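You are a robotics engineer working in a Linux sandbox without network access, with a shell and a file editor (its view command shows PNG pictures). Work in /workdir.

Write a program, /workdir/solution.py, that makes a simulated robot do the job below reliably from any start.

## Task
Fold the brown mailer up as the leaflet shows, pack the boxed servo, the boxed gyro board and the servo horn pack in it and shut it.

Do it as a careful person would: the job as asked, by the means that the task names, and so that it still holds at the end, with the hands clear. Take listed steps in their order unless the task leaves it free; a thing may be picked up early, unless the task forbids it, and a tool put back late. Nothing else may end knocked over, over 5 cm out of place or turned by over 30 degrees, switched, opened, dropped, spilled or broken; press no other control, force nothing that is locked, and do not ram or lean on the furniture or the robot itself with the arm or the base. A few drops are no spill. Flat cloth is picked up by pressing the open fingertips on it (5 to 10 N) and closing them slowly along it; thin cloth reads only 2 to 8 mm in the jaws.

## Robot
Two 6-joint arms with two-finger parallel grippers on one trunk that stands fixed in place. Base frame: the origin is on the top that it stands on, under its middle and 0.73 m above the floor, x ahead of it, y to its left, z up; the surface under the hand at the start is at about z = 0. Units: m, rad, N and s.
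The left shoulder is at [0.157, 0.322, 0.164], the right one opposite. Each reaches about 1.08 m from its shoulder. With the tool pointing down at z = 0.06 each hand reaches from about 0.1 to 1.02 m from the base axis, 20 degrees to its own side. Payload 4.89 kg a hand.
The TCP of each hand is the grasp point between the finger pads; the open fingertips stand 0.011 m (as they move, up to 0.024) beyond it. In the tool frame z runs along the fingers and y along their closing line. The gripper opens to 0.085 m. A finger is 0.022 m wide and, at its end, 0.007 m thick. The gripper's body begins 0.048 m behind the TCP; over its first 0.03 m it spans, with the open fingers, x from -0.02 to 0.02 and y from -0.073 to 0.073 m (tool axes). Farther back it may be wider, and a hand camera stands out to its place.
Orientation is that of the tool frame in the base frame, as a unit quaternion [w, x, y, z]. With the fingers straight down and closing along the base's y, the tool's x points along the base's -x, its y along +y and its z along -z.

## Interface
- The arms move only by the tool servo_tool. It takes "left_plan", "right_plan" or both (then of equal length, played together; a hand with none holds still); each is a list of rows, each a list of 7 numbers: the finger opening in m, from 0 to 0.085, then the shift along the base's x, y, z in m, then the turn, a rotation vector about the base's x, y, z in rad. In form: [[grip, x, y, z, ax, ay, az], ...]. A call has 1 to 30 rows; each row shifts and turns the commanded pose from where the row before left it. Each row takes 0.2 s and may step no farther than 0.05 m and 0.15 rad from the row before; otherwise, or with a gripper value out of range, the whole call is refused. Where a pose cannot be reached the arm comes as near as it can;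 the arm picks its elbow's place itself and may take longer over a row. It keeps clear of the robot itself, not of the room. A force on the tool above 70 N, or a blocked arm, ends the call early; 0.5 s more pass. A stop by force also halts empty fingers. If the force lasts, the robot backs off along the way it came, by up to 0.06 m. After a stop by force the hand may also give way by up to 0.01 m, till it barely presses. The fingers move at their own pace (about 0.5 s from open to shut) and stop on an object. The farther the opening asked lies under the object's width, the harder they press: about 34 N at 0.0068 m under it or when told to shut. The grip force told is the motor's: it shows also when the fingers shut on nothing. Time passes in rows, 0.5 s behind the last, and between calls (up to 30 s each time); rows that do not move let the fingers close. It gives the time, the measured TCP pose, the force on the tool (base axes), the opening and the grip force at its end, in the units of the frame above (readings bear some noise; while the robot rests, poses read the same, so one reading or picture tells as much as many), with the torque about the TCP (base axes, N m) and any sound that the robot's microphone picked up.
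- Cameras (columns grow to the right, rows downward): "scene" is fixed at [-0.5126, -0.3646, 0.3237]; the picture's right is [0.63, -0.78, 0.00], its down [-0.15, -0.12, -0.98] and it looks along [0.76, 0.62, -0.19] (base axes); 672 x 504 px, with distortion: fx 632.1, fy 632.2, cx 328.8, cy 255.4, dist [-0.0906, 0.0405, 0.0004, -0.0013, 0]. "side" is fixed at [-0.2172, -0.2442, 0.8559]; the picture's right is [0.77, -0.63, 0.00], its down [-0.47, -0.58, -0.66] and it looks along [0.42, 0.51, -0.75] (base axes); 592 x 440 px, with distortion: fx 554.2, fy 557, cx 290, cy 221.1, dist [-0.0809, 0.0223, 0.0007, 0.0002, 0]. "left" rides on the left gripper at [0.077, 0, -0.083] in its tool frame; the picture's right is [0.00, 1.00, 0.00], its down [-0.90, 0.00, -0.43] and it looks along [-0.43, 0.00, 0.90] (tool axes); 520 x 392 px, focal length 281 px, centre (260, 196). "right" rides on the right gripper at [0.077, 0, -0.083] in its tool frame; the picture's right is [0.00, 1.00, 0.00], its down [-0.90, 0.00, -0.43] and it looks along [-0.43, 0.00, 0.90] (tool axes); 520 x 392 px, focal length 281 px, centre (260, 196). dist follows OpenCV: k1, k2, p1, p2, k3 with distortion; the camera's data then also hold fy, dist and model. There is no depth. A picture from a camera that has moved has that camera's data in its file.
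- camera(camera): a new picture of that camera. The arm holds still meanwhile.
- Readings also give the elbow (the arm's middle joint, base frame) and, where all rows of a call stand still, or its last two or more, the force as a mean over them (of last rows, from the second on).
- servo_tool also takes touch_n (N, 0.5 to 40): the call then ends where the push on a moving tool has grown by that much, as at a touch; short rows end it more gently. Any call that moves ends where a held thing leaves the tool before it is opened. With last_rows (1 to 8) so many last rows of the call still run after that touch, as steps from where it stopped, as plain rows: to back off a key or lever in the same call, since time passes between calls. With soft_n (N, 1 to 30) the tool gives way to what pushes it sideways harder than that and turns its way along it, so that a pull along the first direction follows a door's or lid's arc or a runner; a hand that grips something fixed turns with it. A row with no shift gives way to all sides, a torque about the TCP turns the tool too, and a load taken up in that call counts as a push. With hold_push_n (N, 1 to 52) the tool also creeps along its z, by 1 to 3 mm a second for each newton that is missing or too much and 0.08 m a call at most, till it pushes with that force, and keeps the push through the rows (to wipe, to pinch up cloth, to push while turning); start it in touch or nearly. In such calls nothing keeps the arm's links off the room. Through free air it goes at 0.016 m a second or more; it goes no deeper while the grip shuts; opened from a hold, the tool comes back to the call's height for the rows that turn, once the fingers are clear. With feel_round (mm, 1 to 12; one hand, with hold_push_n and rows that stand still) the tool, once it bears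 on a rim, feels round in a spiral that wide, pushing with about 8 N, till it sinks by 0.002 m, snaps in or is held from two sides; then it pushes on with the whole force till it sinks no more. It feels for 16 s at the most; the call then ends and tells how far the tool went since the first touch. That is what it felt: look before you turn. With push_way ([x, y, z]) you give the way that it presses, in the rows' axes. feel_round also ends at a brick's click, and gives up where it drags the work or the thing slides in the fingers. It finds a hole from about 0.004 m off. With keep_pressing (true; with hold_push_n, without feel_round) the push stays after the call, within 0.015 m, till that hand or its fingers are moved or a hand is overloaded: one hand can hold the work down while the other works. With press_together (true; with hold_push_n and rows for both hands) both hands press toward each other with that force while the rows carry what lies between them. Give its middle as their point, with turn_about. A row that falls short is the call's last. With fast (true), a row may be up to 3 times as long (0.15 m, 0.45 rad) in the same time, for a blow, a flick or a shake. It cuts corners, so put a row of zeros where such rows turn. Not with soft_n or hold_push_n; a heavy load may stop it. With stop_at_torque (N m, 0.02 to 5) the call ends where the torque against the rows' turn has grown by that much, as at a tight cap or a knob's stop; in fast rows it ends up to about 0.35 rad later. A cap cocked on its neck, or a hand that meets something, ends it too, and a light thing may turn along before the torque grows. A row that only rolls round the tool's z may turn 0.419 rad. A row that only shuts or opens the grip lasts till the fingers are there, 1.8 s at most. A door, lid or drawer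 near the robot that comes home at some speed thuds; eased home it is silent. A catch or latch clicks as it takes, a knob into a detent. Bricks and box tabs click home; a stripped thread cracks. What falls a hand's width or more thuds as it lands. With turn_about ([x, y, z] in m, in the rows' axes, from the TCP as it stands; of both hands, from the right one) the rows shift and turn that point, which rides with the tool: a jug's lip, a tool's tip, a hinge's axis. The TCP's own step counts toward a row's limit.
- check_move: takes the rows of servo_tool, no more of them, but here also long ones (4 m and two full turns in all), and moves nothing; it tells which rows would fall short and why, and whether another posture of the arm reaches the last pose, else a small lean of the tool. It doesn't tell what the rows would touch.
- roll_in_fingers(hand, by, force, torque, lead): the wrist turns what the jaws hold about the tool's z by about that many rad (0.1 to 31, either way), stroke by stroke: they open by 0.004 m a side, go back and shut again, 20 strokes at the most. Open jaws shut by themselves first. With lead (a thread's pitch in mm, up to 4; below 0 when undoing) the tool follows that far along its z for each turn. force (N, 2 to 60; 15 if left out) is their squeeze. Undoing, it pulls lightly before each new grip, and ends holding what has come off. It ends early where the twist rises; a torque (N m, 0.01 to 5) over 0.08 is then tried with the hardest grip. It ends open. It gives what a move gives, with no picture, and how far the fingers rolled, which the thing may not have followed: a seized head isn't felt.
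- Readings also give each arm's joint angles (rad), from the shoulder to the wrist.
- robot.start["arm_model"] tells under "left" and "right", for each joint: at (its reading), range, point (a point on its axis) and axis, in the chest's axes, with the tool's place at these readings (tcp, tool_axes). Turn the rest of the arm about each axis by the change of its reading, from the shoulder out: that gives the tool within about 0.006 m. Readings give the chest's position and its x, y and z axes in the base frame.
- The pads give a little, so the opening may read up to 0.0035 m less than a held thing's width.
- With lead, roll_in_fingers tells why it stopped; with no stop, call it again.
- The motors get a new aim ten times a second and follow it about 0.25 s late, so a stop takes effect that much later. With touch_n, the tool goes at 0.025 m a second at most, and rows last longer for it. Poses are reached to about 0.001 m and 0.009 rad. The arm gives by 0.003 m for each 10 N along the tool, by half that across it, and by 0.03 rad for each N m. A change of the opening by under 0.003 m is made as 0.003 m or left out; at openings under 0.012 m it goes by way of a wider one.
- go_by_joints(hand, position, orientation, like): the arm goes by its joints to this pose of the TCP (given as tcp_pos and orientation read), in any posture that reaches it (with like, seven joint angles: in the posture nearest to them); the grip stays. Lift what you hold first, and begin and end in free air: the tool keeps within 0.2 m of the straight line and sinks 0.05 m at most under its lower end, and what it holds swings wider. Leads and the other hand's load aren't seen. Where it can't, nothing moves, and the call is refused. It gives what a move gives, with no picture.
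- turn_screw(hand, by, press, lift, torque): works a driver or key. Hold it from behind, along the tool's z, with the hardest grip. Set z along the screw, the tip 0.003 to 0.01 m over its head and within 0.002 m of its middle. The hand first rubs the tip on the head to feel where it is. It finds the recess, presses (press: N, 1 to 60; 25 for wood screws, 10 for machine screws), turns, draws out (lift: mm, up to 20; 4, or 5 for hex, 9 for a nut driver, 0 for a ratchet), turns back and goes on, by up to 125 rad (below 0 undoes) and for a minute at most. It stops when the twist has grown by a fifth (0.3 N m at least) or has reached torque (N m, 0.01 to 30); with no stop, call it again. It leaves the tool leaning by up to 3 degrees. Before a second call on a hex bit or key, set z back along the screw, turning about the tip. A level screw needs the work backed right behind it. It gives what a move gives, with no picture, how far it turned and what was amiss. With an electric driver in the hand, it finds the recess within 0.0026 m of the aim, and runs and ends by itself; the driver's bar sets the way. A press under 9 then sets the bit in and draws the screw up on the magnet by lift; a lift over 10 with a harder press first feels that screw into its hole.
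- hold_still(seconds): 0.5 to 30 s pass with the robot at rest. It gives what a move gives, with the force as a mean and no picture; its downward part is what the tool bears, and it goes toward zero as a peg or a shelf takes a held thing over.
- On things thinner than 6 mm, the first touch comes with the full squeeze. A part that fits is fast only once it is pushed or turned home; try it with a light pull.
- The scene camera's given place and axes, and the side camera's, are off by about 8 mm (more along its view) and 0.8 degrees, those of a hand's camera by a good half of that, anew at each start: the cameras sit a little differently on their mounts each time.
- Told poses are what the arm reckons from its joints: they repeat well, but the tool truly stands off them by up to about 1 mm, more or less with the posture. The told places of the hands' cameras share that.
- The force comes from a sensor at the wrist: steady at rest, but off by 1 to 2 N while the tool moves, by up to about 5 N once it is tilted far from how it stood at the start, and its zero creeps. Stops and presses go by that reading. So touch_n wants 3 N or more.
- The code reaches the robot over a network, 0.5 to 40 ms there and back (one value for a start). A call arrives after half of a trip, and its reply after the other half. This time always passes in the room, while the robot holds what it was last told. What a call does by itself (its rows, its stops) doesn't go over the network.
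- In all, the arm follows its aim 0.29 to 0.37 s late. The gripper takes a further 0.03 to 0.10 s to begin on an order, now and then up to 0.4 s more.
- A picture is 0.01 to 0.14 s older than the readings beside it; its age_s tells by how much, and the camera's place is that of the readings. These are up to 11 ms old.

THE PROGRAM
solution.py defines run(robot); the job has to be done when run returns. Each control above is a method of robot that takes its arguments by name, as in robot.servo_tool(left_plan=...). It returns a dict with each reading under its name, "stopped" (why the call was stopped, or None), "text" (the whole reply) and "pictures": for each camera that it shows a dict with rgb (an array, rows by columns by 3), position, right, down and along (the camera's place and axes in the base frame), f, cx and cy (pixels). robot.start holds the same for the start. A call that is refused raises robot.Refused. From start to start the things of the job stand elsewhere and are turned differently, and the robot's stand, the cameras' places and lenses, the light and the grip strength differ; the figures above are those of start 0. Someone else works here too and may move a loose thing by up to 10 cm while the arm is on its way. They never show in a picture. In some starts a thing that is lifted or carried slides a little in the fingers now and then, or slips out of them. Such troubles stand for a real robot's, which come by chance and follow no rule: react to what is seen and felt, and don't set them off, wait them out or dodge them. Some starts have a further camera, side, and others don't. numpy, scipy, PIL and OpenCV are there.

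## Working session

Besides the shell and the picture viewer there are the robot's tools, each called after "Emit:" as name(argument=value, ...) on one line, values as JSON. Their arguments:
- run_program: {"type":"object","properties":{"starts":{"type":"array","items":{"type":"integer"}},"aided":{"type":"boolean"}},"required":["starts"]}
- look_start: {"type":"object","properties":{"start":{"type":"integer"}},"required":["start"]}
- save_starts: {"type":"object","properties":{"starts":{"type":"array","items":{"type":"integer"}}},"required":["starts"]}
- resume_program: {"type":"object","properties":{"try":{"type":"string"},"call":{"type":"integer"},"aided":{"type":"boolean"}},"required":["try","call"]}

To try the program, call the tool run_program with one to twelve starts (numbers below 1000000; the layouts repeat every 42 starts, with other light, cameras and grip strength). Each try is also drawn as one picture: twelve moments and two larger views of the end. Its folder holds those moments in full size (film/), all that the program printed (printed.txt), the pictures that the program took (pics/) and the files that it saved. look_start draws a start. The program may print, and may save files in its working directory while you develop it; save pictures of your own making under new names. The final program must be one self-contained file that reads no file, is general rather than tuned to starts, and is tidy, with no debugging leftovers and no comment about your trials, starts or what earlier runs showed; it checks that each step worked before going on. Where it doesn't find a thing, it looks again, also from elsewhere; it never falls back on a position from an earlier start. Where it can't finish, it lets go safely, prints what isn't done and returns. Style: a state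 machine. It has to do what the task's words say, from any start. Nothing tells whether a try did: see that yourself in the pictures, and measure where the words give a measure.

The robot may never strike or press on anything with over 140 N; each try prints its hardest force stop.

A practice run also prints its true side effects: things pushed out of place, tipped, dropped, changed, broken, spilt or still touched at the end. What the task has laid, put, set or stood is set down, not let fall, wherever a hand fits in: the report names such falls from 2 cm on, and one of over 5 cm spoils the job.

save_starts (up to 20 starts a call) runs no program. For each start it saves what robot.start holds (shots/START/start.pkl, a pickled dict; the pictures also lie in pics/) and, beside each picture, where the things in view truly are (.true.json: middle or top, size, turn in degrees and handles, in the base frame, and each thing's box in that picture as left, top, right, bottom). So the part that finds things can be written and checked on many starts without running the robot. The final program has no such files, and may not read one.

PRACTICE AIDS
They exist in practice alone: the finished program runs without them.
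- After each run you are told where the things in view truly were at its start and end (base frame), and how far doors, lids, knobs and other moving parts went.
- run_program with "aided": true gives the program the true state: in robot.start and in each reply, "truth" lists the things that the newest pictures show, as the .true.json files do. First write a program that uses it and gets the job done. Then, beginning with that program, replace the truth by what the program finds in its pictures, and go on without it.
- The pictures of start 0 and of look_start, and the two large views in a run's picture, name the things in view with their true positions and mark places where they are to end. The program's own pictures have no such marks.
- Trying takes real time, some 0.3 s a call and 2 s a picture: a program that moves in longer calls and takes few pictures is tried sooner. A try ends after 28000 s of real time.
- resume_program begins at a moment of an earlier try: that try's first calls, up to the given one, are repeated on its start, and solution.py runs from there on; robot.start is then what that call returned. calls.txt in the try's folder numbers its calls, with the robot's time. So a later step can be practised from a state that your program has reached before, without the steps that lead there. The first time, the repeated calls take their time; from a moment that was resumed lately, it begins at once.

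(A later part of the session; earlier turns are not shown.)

```bash
cd /workdir && wc -l parts/* && cat parts/pa_job.py
```

```text
   253 parts/p1_geometry.py
   361 parts/p2_arms.py
   476 parts/p3_strokes.py
   276 parts/p4_fit.py
    91 parts/p5_pictures.py
   126 parts/p6_room.py
   285 parts/p7_find.py
    97 parts/p8_eyes.py
   344 parts/p9_work.py
   297 parts/pa_job.py
  2606 total


# ---------------------------------------------------------------- the job

STANDING = 72.0
CREASE_TIME = 6.0
# Where each part is set down across the mailer, and where it is pushed to.
BERTHS = {"servo horn pack": (26, 51), "boxed gyro board": (-26, -50), "boxed servo": (1, 1)}
MOST_TRIES = {"place_blank": 30, "recover": 15, "pack": 8}


def ear_operation(folds, side, wall):
    strokes = back_ear_strokes if wall == "back" else front_ear_strokes
    return Operation(strokes(folds, side), front_holds(folds, side))


def side_operation(strokes, folds, side):
    return Operation(strokes(folds, side), front_holds(folds, side))


class Job(Worker):
    """A state machine: each state does one step, and what is then seen decides on the next state."""

    def __init__(self, robot):
        super().__init__(robot)
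        self.packed = set()
        self.station = None
        self.upset = self.pressed = self.righted = False
        self.tries = Counter()

    @property
    def folds(self):
        return self.scene.mailer.folds

    def next_state(self):
        """The first step that is not done, as its name and what it is about; None when all is done."""
        if self.upset:
            return "recover",
        if self.scene is None:
            return "search",
        folds = self.folds
        for name in PARTS:
            if name not in self.scene.parts and name not in self.packed:
                return "seek", name
        if folds["front"] < 55:
            return ("raise_front",) if self.blank_suits(self.scene.mailer, 0.002) else ("place_blank",)
        if not self.pressed:
            return ("raise_back",) if folds["back"] < 62 else ("press_back",)
        sides = sorted(SIDES, key=lambda side: -SIDES[side] * np.cos(self.scene.mailer.yaw))
        for side, wall in itertools.product(sides, ("back", "front")):
            if folds[f"{side} {wall} ear"] < STANDING:
                return "fold_ear", side, wall
        for side in sorted(sides, key=lambda side: folds[side + " outer"] < 25):
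            if not is_rolled(folds, side):
                if folds[side + " outer"] < 25:
                    return "lift_side", side
                return ("roll_side", side) if self.righted or folds["back"] > 87 else ("right_back", side)
        for name in BERTHS:
            if name not in self.packed:
                return "pack", name
        if folds["back"] + folds["lid"] > 172:
            return None
        for side in sides:
            if folds[side + " wing"] < STANDING:
                return "fold_wing", side
        return ("bend_flap",) if folds["flap"] < 22 else ("shut_lid",)

    def run(self):
        try:
            while state := self.next_state():
                self.step(state)
            print("The mailer is packed and shut.")
        except Trouble as trouble:
            print(f"The mailer is not finished: {trouble}. Packed so far: {', '.join(sorted(self.packed)) or 'nothing'}.")
        for action, *about in ([self.back_out], *([self.retire, hand] for hand in HANDS)):
            try:
                action(*about)
            except Trouble as trouble:
                print(f"While clearing off, {trouble}.")

    def step(self, state):
        name, *about = state
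        self.tries[state] += 1
        if self.tries[state] > MOST_TRIES.get(name, 5) or self.tries["no way", state] > 2:
            raise Trouble(f"the step '{' '.join(state)}' does not work")
        print(*state)
        try:
            getattr(self, name)(*about)
            self.upset, self.just_found = False, name == "recover"
        except Trouble as trouble:
            print(f"  {trouble}")
            self.tries["no way", state] += isinstance(trouble, NoWay)
            self.upset = True

    # states

    def recover(self):
        self.back_out()
        if self.scene:
            pictures = self.look(doubtful=loose_folds(self.folds))
            for name in PARTS:
                self.note_packed(name, pictures)

    def note_packed(self, name, pictures):
        if all(is_rolled(self.folds, side) for side in SIDES) and lies_within(pictures, name, self.scene.mailer):
            self.packed.add(name)
            self.scene.parts.pop(name, None)

    def search(self):
        self.survey(FROM_ABOVE if self.tries["search",] % 2 else FROM_AROUND)

    def seek(self, name):
        self.find_part(name)

    def front_operation(self):
        return Operation(front_strokes(self.folds), base_holds(self.folds))

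    @cached_property
    def back_stations(self):
        folds = self.folds | {"front": sprung_back(FRONT_TOP)}
        operations = [Operation(carrying_strokes(folds)), Operation(back_strokes(folds, FIRST_LIFT), side_holds(folds))]
        return list(itertools.islice(self.scene.stations(operations, Placed(BETWEEN_ARMS, self.scene.mailer.yaw), 0.03), 3))

    def blank_suits(self, blank, room=STATION_ROOM):
        """Whether the front wall can be raised there, and the mailer then be slid on by it to raise the back."""
        raised = Mailer(blank.centre, blank.yaw, {"front": sprung_back(FRONT_TOP)})
        return self.scene.fit(blank, self.front_operation(), room, room) and any(
            self.scene.plan_carry(raised, station) for station in self.back_stations)

    def place_blank(self):
        """One push of the flat blank toward a place where both arms have room to raise the front wall."""
        scene = self.scene
        stations = filter(self.blank_suits, scene.stations([self.front_operation()], scene.mailer, 0.04))
        for station in itertools.chain(filter(None, [self.station]), itertools.islice(stations, 4)):
            plan = scene.plan_pushes(station, self.blank_suits)
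            if plan:
                break
        else:
            raise NoWay("the blank cannot be pushed to a place with room for the arms")
        self.station = station
        self.clear_away(np.vstack([footprint(places[0], fit) for fit, places in plan]
                                  + [place.world(FLAT_CARD) for _, places in plan for place in places]))
        fit, places = plan[0]
        self.push_blank(fit)
        scene.mailer = places[-1]
        self.look()

    def crease(self, fit, step=0.008, seconds=CREASE_TIME):
        """Folds a panel beyond its place, keeps it there so that the crease sets, and tells where it should come back to."""
        self.play(fit.hand, fit.stroke.parts["fold"], step)
        self.arms.wait(seconds)
        self.play(fit.hand, fit.stroke.parts["back"])
        self.leave(fit.hand, fit.stroke)
        return {name: angle for name, angle in fit.stroke.parts["leave"][-1][2].items() if angle != fit.stroke.folds[name]}

    def raise_panel(self, fit, force):
        """Finds a flat panel's edge by touch, works the fingers under it and folds it up."""
        hand, stroke, mailer = fit.hand, fit.stroke, self.scene.mailer
        self.approach(hand, stroke)
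        if "walk" in stroke.parts:
            self.feel_down(hand, 0.016)
            inward = mailer.axes @ stroke.notes["inward"]
            self.arms.stand(hand, 16, hold_push_n=force, push_way=inward.tolist())
            offset = self.arms.pose(hand)[0] - mailer.place(stroke.parts["felt"][0][0])[0]
            if abs(offset @ inward) > 0.007:
                raise Trouble("the card's edge was not felt")
            self.play(hand, stroke.parts["walk"], shift=offset)
        return self.crease(fit)

    def raise_front(self):
        expected = self.raise_panel(self.prepare(self.front_operation()), 10)
        self.release()
        self.look(expected | {side + " front ear": -8.0 for side in SIDES}, ["front"])

    def raise_back(self):
        """Raises the back wall by the flap's edge; where the arms lack room to do it at once, in two goes."""
        folds = self.folds
        operation = Operation(back_strokes(folds, BACK_LIFT), side_holds(folds))
        if folds["back"] < 30 and not self.scene.fit(self.scene.mailer, operation):
            operation = Operation(back_strokes(folds, FIRST_LIFT), side_holds(folds))
        self.look({"back": self.raise_panel(self.prepare(operation), 9)["back"] - 7})

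    def press_back(self):
        again = self.tries["press_back",] > 1
        fit = self.prepare(Operation(back_press_strokes(self.folds, 24 if again else 21), side_holds(self.folds)))
        self.approach(fit.hand, fit.stroke)
        self.crease(fit, 0.006)
        self.look({"back": 90.0} | {side + " back ear": -18.0 for side in SIDES})
        self.pressed = self.folds["back"] > (78 if again else 86)

    def fold_ear(self, side, wall):
        later = [ear_operation(self.folds | {side + " back ear": 95}, side, "front")] if wall == "back" else []
        fit = self.prepare(ear_operation(self.folds, side, wall), *later)
        self.approach(fit.hand, fit.stroke)
        self.crease(fit, 0.006)
        self.look({f"{side} {wall} ear": 92.0}, ["back", f"{side} {wall} ear"])

    def lift_side(self, side):
        if self.folds[side + " top"] > 20:
            raise NoWay(f"the {side} wall has fallen back outside the ears")
        lifted_folds = self.folds | {side + " outer": 40}
        fit = self.prepare(side_operation(lift_strokes, self.folds, side), side_operation(roll_strokes, lifted_folds, side),
                           side_operation(upright_strokes, lifted_folds, side))
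        self.raise_panel(fit, 7)
        self.look({side + " outer": 40.0}, [side + " outer", *(name for name in loose_folds(self.folds) if name == "back")])

    def right_back(self, side):
        righting, rolling = (side_operation(strokes, self.folds, side) for strokes in (upright_strokes, roll_strokes))
        if not self.scene.fit(self.scene.mailer, rolling, 0.002):
            self.carry(rolling, righting)
        fit = self.prepare(righting, rolling)
        self.approach(fit.hand, fit.stroke)
        self.crease(fit, 0.006, 2)
        self.righted = True
        self.look({"back": 88.0})

    def roll_side(self, side):
        """Rolls the inner wall over the ears, draws it down till its tabs click, and presses it home."""
        fit = self.prepare(side_operation(roll_strokes, self.folds, side))
        hand, stroke, arms = fit.hand, fit.stroke, self.arms
        self.approach(hand, stroke)
        clicks, self.righted = arms.clicks, False
        self.play(hand, stroke.parts["fold"], 0.008)
        self.play(hand, stroke.parts["shut"], 0.005)
        arms.set_grip(hand, 0.0, 3)
        for _ in range(3):
            arms.set_grip(hand, PINCH_OPEN, 3)
            self.play(hand, stroke.parts["leave"][:1], 0.004, shift=0.003 * UP)
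            arms.set_grip(hand, 0.007, 3)
            for _ in range(4):
                if arms.clicks < clicks + 2:
                    arms.shift(hand, -0.003 * UP, 0.001)
            if arms.clicks >= clicks + 2:
                break
        arms.set_grip(hand, PINCH_OPEN, 3)
        self.leave(hand, stroke)
        if arms.clicks > clicks:
            self.play(hand, stroke.parts["seat"], 0.01)
            arms.shift(hand, -0.016 * UP, 0.002, touch_n=4)
            arms.stand(hand, 8, hold_push_n=18, push_way=[0, 0, -1])
            arms.shift(hand, 0.05 * UP)
            self.trails[hand] = []
            self.look(dict.fromkeys(boxed_in(side), 90.0), [side + " outer", "back"])
        else:
            self.look(dict(zip(side_panels(side), (50.0, *SPRUNG_ROLL))), [side + " outer", "back"])

    def pack(self, name):
        scene = self.scene
        hands = [hand for hand in HANDS if scene.fit_grasp(scene.parts[name], packing_grasps(name), (hand,))]
        if not hands:
            self.park(name)
            return
        fit = self.prepare(Operation(packing_strokes(self.folds, name, *BERTHS[name]), hands=hands))
        grasp = scene.fit_grasp(scene.parts[name], packing_grasps(name), (fit.hand,))
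        if not grasp:
            raise Trouble(f"the {name} is out of reach")
        self.pick(name, grasp)
        hand, keys = fit.hand, fit.stroke.parts
        self.make_way(fit)
        self.go(hand, scene.mailer.place(keys["come"][0][0]))
        self.glance(hand)
        self.set_down(scene.mailer, keys["come"][:-1], keys["leave"][0][1])
        if "push" in keys:
            self.play(hand, keys["leave"][:1])
            self.play(hand, keys["push"][:1], 0.01)
            self.play(hand, keys["push"][1:], 0.008)
            self.trails[hand] = []
        else:
            self.leave(hand, fit.stroke)
        self.note_packed(name, self.look())

    def fold_wing(self, side):
        fit = self.prepare(side_operation(wing_strokes, self.folds, side))
        self.approach(fit.hand, fit.stroke)
        self.look(self.crease(fit))

    def bend_flap(self):
        holds = top_holds(self.folds)
        fit = self.prepare(Operation(flap_strokes(self.folds), holds), Operation(lid_strokes(self.folds | {"flap": 40}), holds))
        self.approach(fit.hand, fit.stroke)
        self.arms.set_grip(fit.hand, fit.stroke.parts["fold"][0][1], 3)
        self.look({"flap": self.crease(fit, seconds=3)["flap"]})

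    def shut_lid(self):
        fit = self.prepare(Operation(lid_strokes(self.folds), top_holds(self.folds)))
        hand, keys = fit.hand, fit.stroke.parts
        self.approach(hand, fit.stroke)
        self.play(hand, keys["fold"] + keys["back"], 0.006)
        self.play(hand, keys["shut"], 0.005)
        self.arms.shift(hand, -0.008 * UP, 0.002, touch_n=6)
        self.leave(hand, fit.stroke)
        self.release()
        self.look({"lid": 90.0, "flap": 90.0}, ["lid"])


def run(robot):
    Job(robot).run()
```

```bash
cd /workdir && cat parts/p9_work.py
```

```text
# ---------------------------------------------------------------- working

SKIMMING = 0.001


class Worker:
    """Carries strokes out, moves the mailer and the parts about, and keeps the scene up to date."""

    def __init__(self, robot):
        self.arms = Arms(robot)
        self.eyes = Eyes(self.arms)
        self.scene = None
        self.holder, self.hold = None, None
        self.carrier, self.load = None, None
        self.free_front = 0.0
        self.dropped = {}
        self.trails = {hand: [] for hand in HANDS}
        self.rests = {hand: 0 for hand in HANDS}
        self.just_found = False

    # moving

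    def cloud(self):
        return self.scene.cloud() if self.scene else UNSEEN

    def travel(self, hand, pose):
        self.trails[hand] = []
        margins = (0.035, self.scene.inset) if hand == self.carrier else ()
        for _ in range(3):
            arrived = self.arms.travel(hand, pose, self.arms.surroundings(hand, self.cloud(), *margins))
            self.check_load()
            if arrived:
                return
        raise Trouble(f"the {hand} hand did not get to its place")

    def retire(self, hand):
        pose = skeleton(hand, RESTS[self.rests[hand]])[0]
        if self.arms.miss(hand, pose) > 0.01:
            self.travel(hand, pose)

    def make_way(self, fit):
        self.rests[other(fit.hand)] = fit.rest

    def go(self, hand, pose, opening=None):
        """Takes a hand to a pose, with the other one out of the way unless it holds the mailer."""
        if self.holder != other(hand):
            self.retire(other(hand))
        if opening is not None:
            self.arms.grip[hand] = opening
        self.travel(hand, pose)

    def through(self, hand, keys, step, **options):
        """Goes through (pose, opening) keys; card that slips off the fingers on the way is no reason to stop."""
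        self.trails[hand] += keys
        for _ in range(8):
            poses, openings = zip(*keys)
            if self.arms.follow(hand, poses, step, None if hand == self.carrier else openings, **options):
                return
            self.check_load()
            if "left the tool" not in self.arms.reading["stopped"]:
                break
            reached = np.argmin([self.arms.miss(hand, pose) + abs(self.arms.opening(hand) - opening) for pose, opening in keys])
            keys = keys[min(reached + 1, len(keys) - 1):]
        misses = [self.arms.miss(hand, pose) for pose, _ in self.trails[hand]]
        del self.trails[hand][max(1, int(np.argmin(misses))):]
        raise Trouble(f"the {hand} hand was stopped")

    def play(self, hand, keys, step=0.02, frame=None, shift=0.0, **options):
        placed = [((frame or self.scene.mailer).place(pose), opening) for pose, opening, _ in keys]
        self.through(hand, [((place + shift, axes), opening) for (place, axes), opening in placed], step, **options)

    def feel_down(self, hand, depth, force=4):
        if self.arms.shift(hand, -depth * UP, 0.002, touch_n=force):
            raise Trouble(f"the {hand} hand felt nothing under it")

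    def approach(self, hand, stroke, shift=0.0):
        """Comes to the start of a stroke on the mailer, with a last glance at it on the way."""
        pose, opening, _ = stroke.parts["come"][0]
        self.go(hand, self.scene.mailer.place(pose), opening)
        self.glance(hand)
        self.play(hand, stroke.parts["come"], shift=shift)

    def leave(self, hand, stroke):
        self.play(hand, stroke.parts["leave"], 0.025)
        self.trails[hand] = []

    def back_out(self):
        """Puts down what is carried, and takes both hands out of the mailer the way they went in."""
        if self.carrier:
            self.put_aside()
        for hand in sorted(HANDS, key=lambda name: name == self.holder):
            if hand == self.holder:
                self.release()
            elif self.trails[hand]:
                poses, openings = zip(*self.trails[hand][::-1])
                self.trails[hand], self.arms.aim[hand] = [], self.arms.pose(hand)
                self.arms.follow(hand, poses, 0.012, openings)

    # looking

    def view(self, points, distance, slants, hands=HANDS, least=0.75):
        """A picture of the points from the best free place, or None; a hand that hides too many of them lets go."""
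        if self.holder:
            neighbours = {other(self.holder): self.arms.body(self.holder)}
            share, hand, pose = self.eyes.best_view(neighbours, points, distance, slants, self.cloud())
            if share < least:
                self.release()
        if not self.holder:
            neighbours = {hand: RESTING[other(hand)][self.rests[other(hand)]] for hand in hands}
            share, hand, pose = self.eyes.best_view(neighbours, points, distance, slants, self.cloud())
        if hand is None:
            return None
        self.go(hand, pose)
        return self.eyes.take(hand)

    def view_twice(self, hand, points, distance, slants):
        """A list of one pair of pictures taken a little apart, or an empty one."""
        first = self.view(points, distance, slants, (hand,))
        if not first:
            return []
        (place, axes), space = self.arms.aim[hand], self.arms.surroundings(hand, self.cloud())
        beside = [(place + 0.05 * heading(angle * DEG), axes) for angle in (135, 45, 225, 315)]
        self.arms.follow(hand, [max(beside, key=lambda pose: min(0.0, space.room(solve_joints(hand, pose))))] * 2, 0.03)
        return [(first, self.eyes.take(hand))]

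    def survey(self, slants):
        """Finds the table, what stands on it, the flat mailer and the parts."""
        for hand in HANDS:
            self.arms.shift(hand, max(0.0, CLEAR_HEIGHT - self.arms.aim[hand][0][2]) * UP, 0.045)
        pairs, behind = [], []
        for hand in HANDS[::-1]:
            behind += self.view_twice(hand, BEHIND_SHOULDERS[hand], 0.42, FROM_AROUND)
            for spot in SURVEY[hand]:
                pairs += self.view_twice(hand, np.array([*spot, 0.0]) + 0.28 * PATCH, SURVEY_HEIGHT, slants)
        pictures = [picture for pair in pairs for picture in pair]
        self.eyes.settle_colours(pictures)
        blank = self.eyes.find_blank(pictures)
        if blank is None:
            raise Trouble("the mailer is not in sight")
        standing = np.vstack([standing_points(*pair) for pair in pairs + behind])
        table = Scene(table_bounds(pictures[::2], blank), FAR_AWAY, blank)
        parts = {name: part for name in PARTS for part in [best_part(pictures, name, table)] if part}
        known = cKDTree(np.vstack([blank.cloud()] + [part.cloud() for part in parts.values()])[:, :2])
        standing = standing[(standing[:, 2] > 0.07) | (known.query(standing[:, :2])[0] > 0.015)]
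        self.scene = Scene((table.low, table.high), obstacle_cloud(standing), blank)
        self.scene.parts = parts

    def glance(self, hand):
        """Makes sure, by a picture from where the hand is, that nobody has moved the mailer."""
        if not self.holder and not self.just_found:
            found = fit_mailer([self.eyes.take(hand)], self.scene.mailer, self.eyes.mounts, (14, 8, 4))
            if found.count > 40 and (found.agreement < 0.25 or found.mailer.apart(self.scene.mailer) > 0.008):
                raise Trouble("the mailer is not where it was")

    def look(self, expected=None, doubtful=()):
        """Measures the mailer's place and the folds that should have come to the expected angles; gives the pictures."""
        belief = self.scene.mailer = self.scene.mailer.bent(expected or {})
        views = [FROM_ABOVE, *(from_aside(belief, *bearings) for bearings in ((45, 135), (225, 315), (0,), (180,)))]
        pictures = []
        for count, slants in enumerate(views, 1):
            pictures += filter(None, [self.view(belief.cloud()[::8], 0.42, slants, least=0.5 if pictures else 0.75)])
            if pictures and count in ((1, 3) if is_flat(belief.folds) and not doubtful else (3, 5)):
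                mailer = self.eyes.measure(pictures, belief, doubtful or list(expected or ()))
                if mailer:
                    self.scene.mailer = mailer
                    return pictures
        raise Trouble("the mailer does not look as it should")

    def find_part(self, name):
        """Looks for a part where it was last, and then all over the table."""
        last = self.scene.parts.pop(name, self.dropped.pop(name, None))
        spots = [(last.centre[:2], 0.4)] if last else []
        spots += [(spot, 0.5) for hand in HANDS for spot in SURVEY[hand]]
        for slants in (FROM_ABOVE, FROM_AROUND):
            for spot, distance in spots:
                picture = self.view(np.array([*spot, 0.0]) + 0.4 * distance * PATCH, distance, slants)
                part = picture and best_part([picture], name, self.scene, last)
                if part:
                    self.scene.parts[name] = part
                    return part
        raise Trouble(f"the {name} is not in sight")

    # holding and moving the mailer

    def take_hold(self, hand, hold):
        if (hand, hold.spot) == (self.holder, self.hold and self.hold.spot):
            return
        self.release()
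        mailer = self.scene.mailer
        if "press" in hold.notes:
            self.approach(hand, hold)
            self.arms.shift(hand, -0.02 * UP, 0.004, touch_n=5)
            self.arms.stand(hand, 6, hold_push_n=hold.notes["press"], keep_pressing=True, push_way=[0, 0, -1])
            held = self.arms.force(hand)[2] > 0.5 * hold.notes["press"]
        else:
            self.free_front = mailer.folds["front"]
            self.approach(hand, hold, -0.049 * np.cos(self.free_front * DEG) * mailer.axes[:, 1])
            self.play(hand, hold.parts["hold"] * 3, 0.006)
            held = 0.0012 < self.arms.opening(hand) < 0.006
            self.scene.mailer = mailer.bent({"front": 90.0})
        self.holder, self.hold = hand, hold
        if not held:
            raise Trouble("the mailer is not held")

    def release(self):
        if self.holder:
            hand, keys = self.holder, self.hold.parts["come"]
            if "press" not in self.hold.notes and "front" in loose_folds(self.scene.mailer.folds):
                self.scene.mailer = self.scene.mailer.bent({"front": self.free_front})
            self.holder, self.hold = None, None
            self.arms.set_grip(hand, keys[0][1], 3)
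            self.play(hand, keys[::-1], 0.03)
            self.trails[hand] = []

    def prepare(self, operation, *later):
        """A fit for an operation, with the mailer moved to where there is one and the parts out of the way."""
        scene, fit = self.scene, None
        if self.holder:
            kept = [hold for hold in operation.holds if hold.spot == self.hold.spot]
            fit = kept and scene.fit(scene.mailer, Operation(operation.strokes, kept, (other(self.holder),)), 0.003)
        fit = fit or scene.fit(scene.mailer, operation)
        if not fit:
            self.carry(operation, *later)
            fit = scene.fit(scene.mailer, operation, -0.004)
            if not fit:
                raise NoWay("the arms have no room")
        self.clear_away(footprint(scene.mailer, fit, operation.card))
        if fit.hold:
            self.take_hold(other(fit.hand), fit.hold)
        else:
            self.release()
        self.make_way(fit)
        return fit

    def carry(self, *operations):
        """Slides the mailer, held by its front wall, to the nearest place that suits the operations."""
        self.release()
        for count in range(len(operations), 0, -1):
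            for station in itertools.islice(self.scene.stations([Operation(carrying_strokes(self.scene.mailer.folds)), *operations[:count]], self.scene.mailer, 0.012), 6):
                plan = self.scene.plan_carry(self.scene.mailer, station)
                if plan:
                    fit, places = plan
                    low = card_dots(station.folds)
                    self.clear_away(np.vstack([place.world(low[low[:, 2] < 30]) for place in places]))
                    self.make_way(fit)
                    self.take_hold(fit.hand, fit.stroke)
                    grip = fit.stroke.parts["hold"][0][0]
                    arrived = self.arms.follow(fit.hand, [place.place(grip) for place in places], 0.014)
                    stand = min(places, key=lambda place: self.arms.miss(fit.hand, place.place(grip)))
                    self.scene.mailer = Mailer(stand.centre, stand.yaw, self.scene.mailer.folds)
                    if not arrived or not self.arms.squeezes(fit.hand):
                        raise Trouble("the mailer did not come along")
                    self.release()
                    return
        raise NoWay("there is no place with room for the arms")

    def push_blank(self, fit):
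        hand, stroke = fit.hand, fit.stroke
        self.make_way(fit)
        self.approach(hand, stroke)
        self.feel_down(hand, 0.016)
        keys = stroke.parts["push"]
        table = self.arms.pose(hand)[0][2] - keys[0][0][0][2]
        self.arms.shift(hand, SKIMMING * UP)
        self.play(hand, keys, 0.01, shift=(table + SKIMMING) * UP)
        self.leave(hand, stroke)

    # handling the parts

    def clear_away(self, busy):
        """Parks the parts that lie in the way."""
        tree = cKDTree(busy[:, :2])
        for name, part in list(self.scene.parts.items()):
            if tree.query(part.cloud()[:, :2])[0].min() < 0.025:
                self.park(name, busy)

    def park(self, name, busy=FAR_AWAY):
        self.release()
        plan = self.scene.plan_parking(self.scene.parts[name], busy)
        if plan is None:
            raise NoWay(f"the {name} cannot be moved")
        grasp, *parking = plan
        self.pick(name, grasp)
        self.set_on_table(*parking)

    def pick(self, name, grasp):
        hand, keys, span = grasp.hand, grasp.stroke.parts["come"], grasp.stroke.notes["span"]
        expected = self.scene.parts[name]
        self.make_way(grasp)
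        self.go(hand, expected.place(keys[0][0]), keys[0][1])
        part = best_part([self.eyes.take(hand)], name, self.scene, expected)
        if part is None or np.linalg.norm(part.centre - expected.centre) > 0.02:
            self.find_part(name)
            raise Trouble(f"the {name} has been moved")
        self.scene.parts[name] = part
        if not self.scene.fit_grasp(part, [grasp.stroke], (hand,)):
            raise Trouble(f"the {name} lies out of this grasp's reach")
        self.play(hand, keys, frame=part)
        self.arms.set_grip(hand, span - 0.004, 4)
        if not self.arms.squeezes(hand) or abs(self.arms.opening(hand) - span) > 0.005:
            raise Trouble(f"the {name} is not in the fingers")
        self.carrier, self.load = hand, (name, grasp.stroke)
        del self.scene.parts[name]
        self.play(hand, keys[::-1], frame=part)
        self.check_load()

    def check_load(self):
        """Notes where a part has slipped out of the fingers."""
        hand = self.carrier
        if hand and not self.arms.squeezes(hand):
            name = self.load[0]
            self.carrier, self.load, self.trails[hand] = None, None, self.trails[hand][:1]
            self.dropped[name] = Part(name, self.arms.tip(hand), 0.0)
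            raise Trouble(f"the {name} has slipped out")

    def set_down(self, frame, keys, opening):
        """Lowers the carried part along the keys till it bears, and lets go of it."""
        hand = self.carrier
        self.play(hand, keys, frame=frame)
        self.arms.shift(hand, -0.022 * UP, 0.002, touch_n=3)
        self.check_load()
        self.carrier, self.load = None, None
        self.arms.set_grip(hand, opening, 3)

    def set_on_table(self, place, fit):
        hand, (name, stroke) = self.carrier, self.load
        first, _, (last, opening, folds) = keys = stroke.parts["come"]
        self.make_way(fit)
        self.go(hand, place.place(first[0]))
        self.set_down(place, [first, ((last[0] + 0.012 * UP, last[1]), opening, folds)], opening)
        self.scene.parts[name] = place
        self.play(hand, keys[-2::-1], frame=place)
        self.trails[hand] = []

    def put_aside(self):
        """Sets the carried part down on the nearest free place of the table."""
        hand, (name, stroke) = self.carrier, self.load
        self.through(hand, self.trails[hand][:1] or [(self.arms.pose(hand), 0.0)], 0.012)
        parking = self.scene.free_place(Part(name, self.arms.tip(hand), 0.0), hand, stroke, FAR_AWAY)
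        if parking is None:
            raise Trouble(f"there is no free place for the {name}")
        self.set_on_table(*parking)
```

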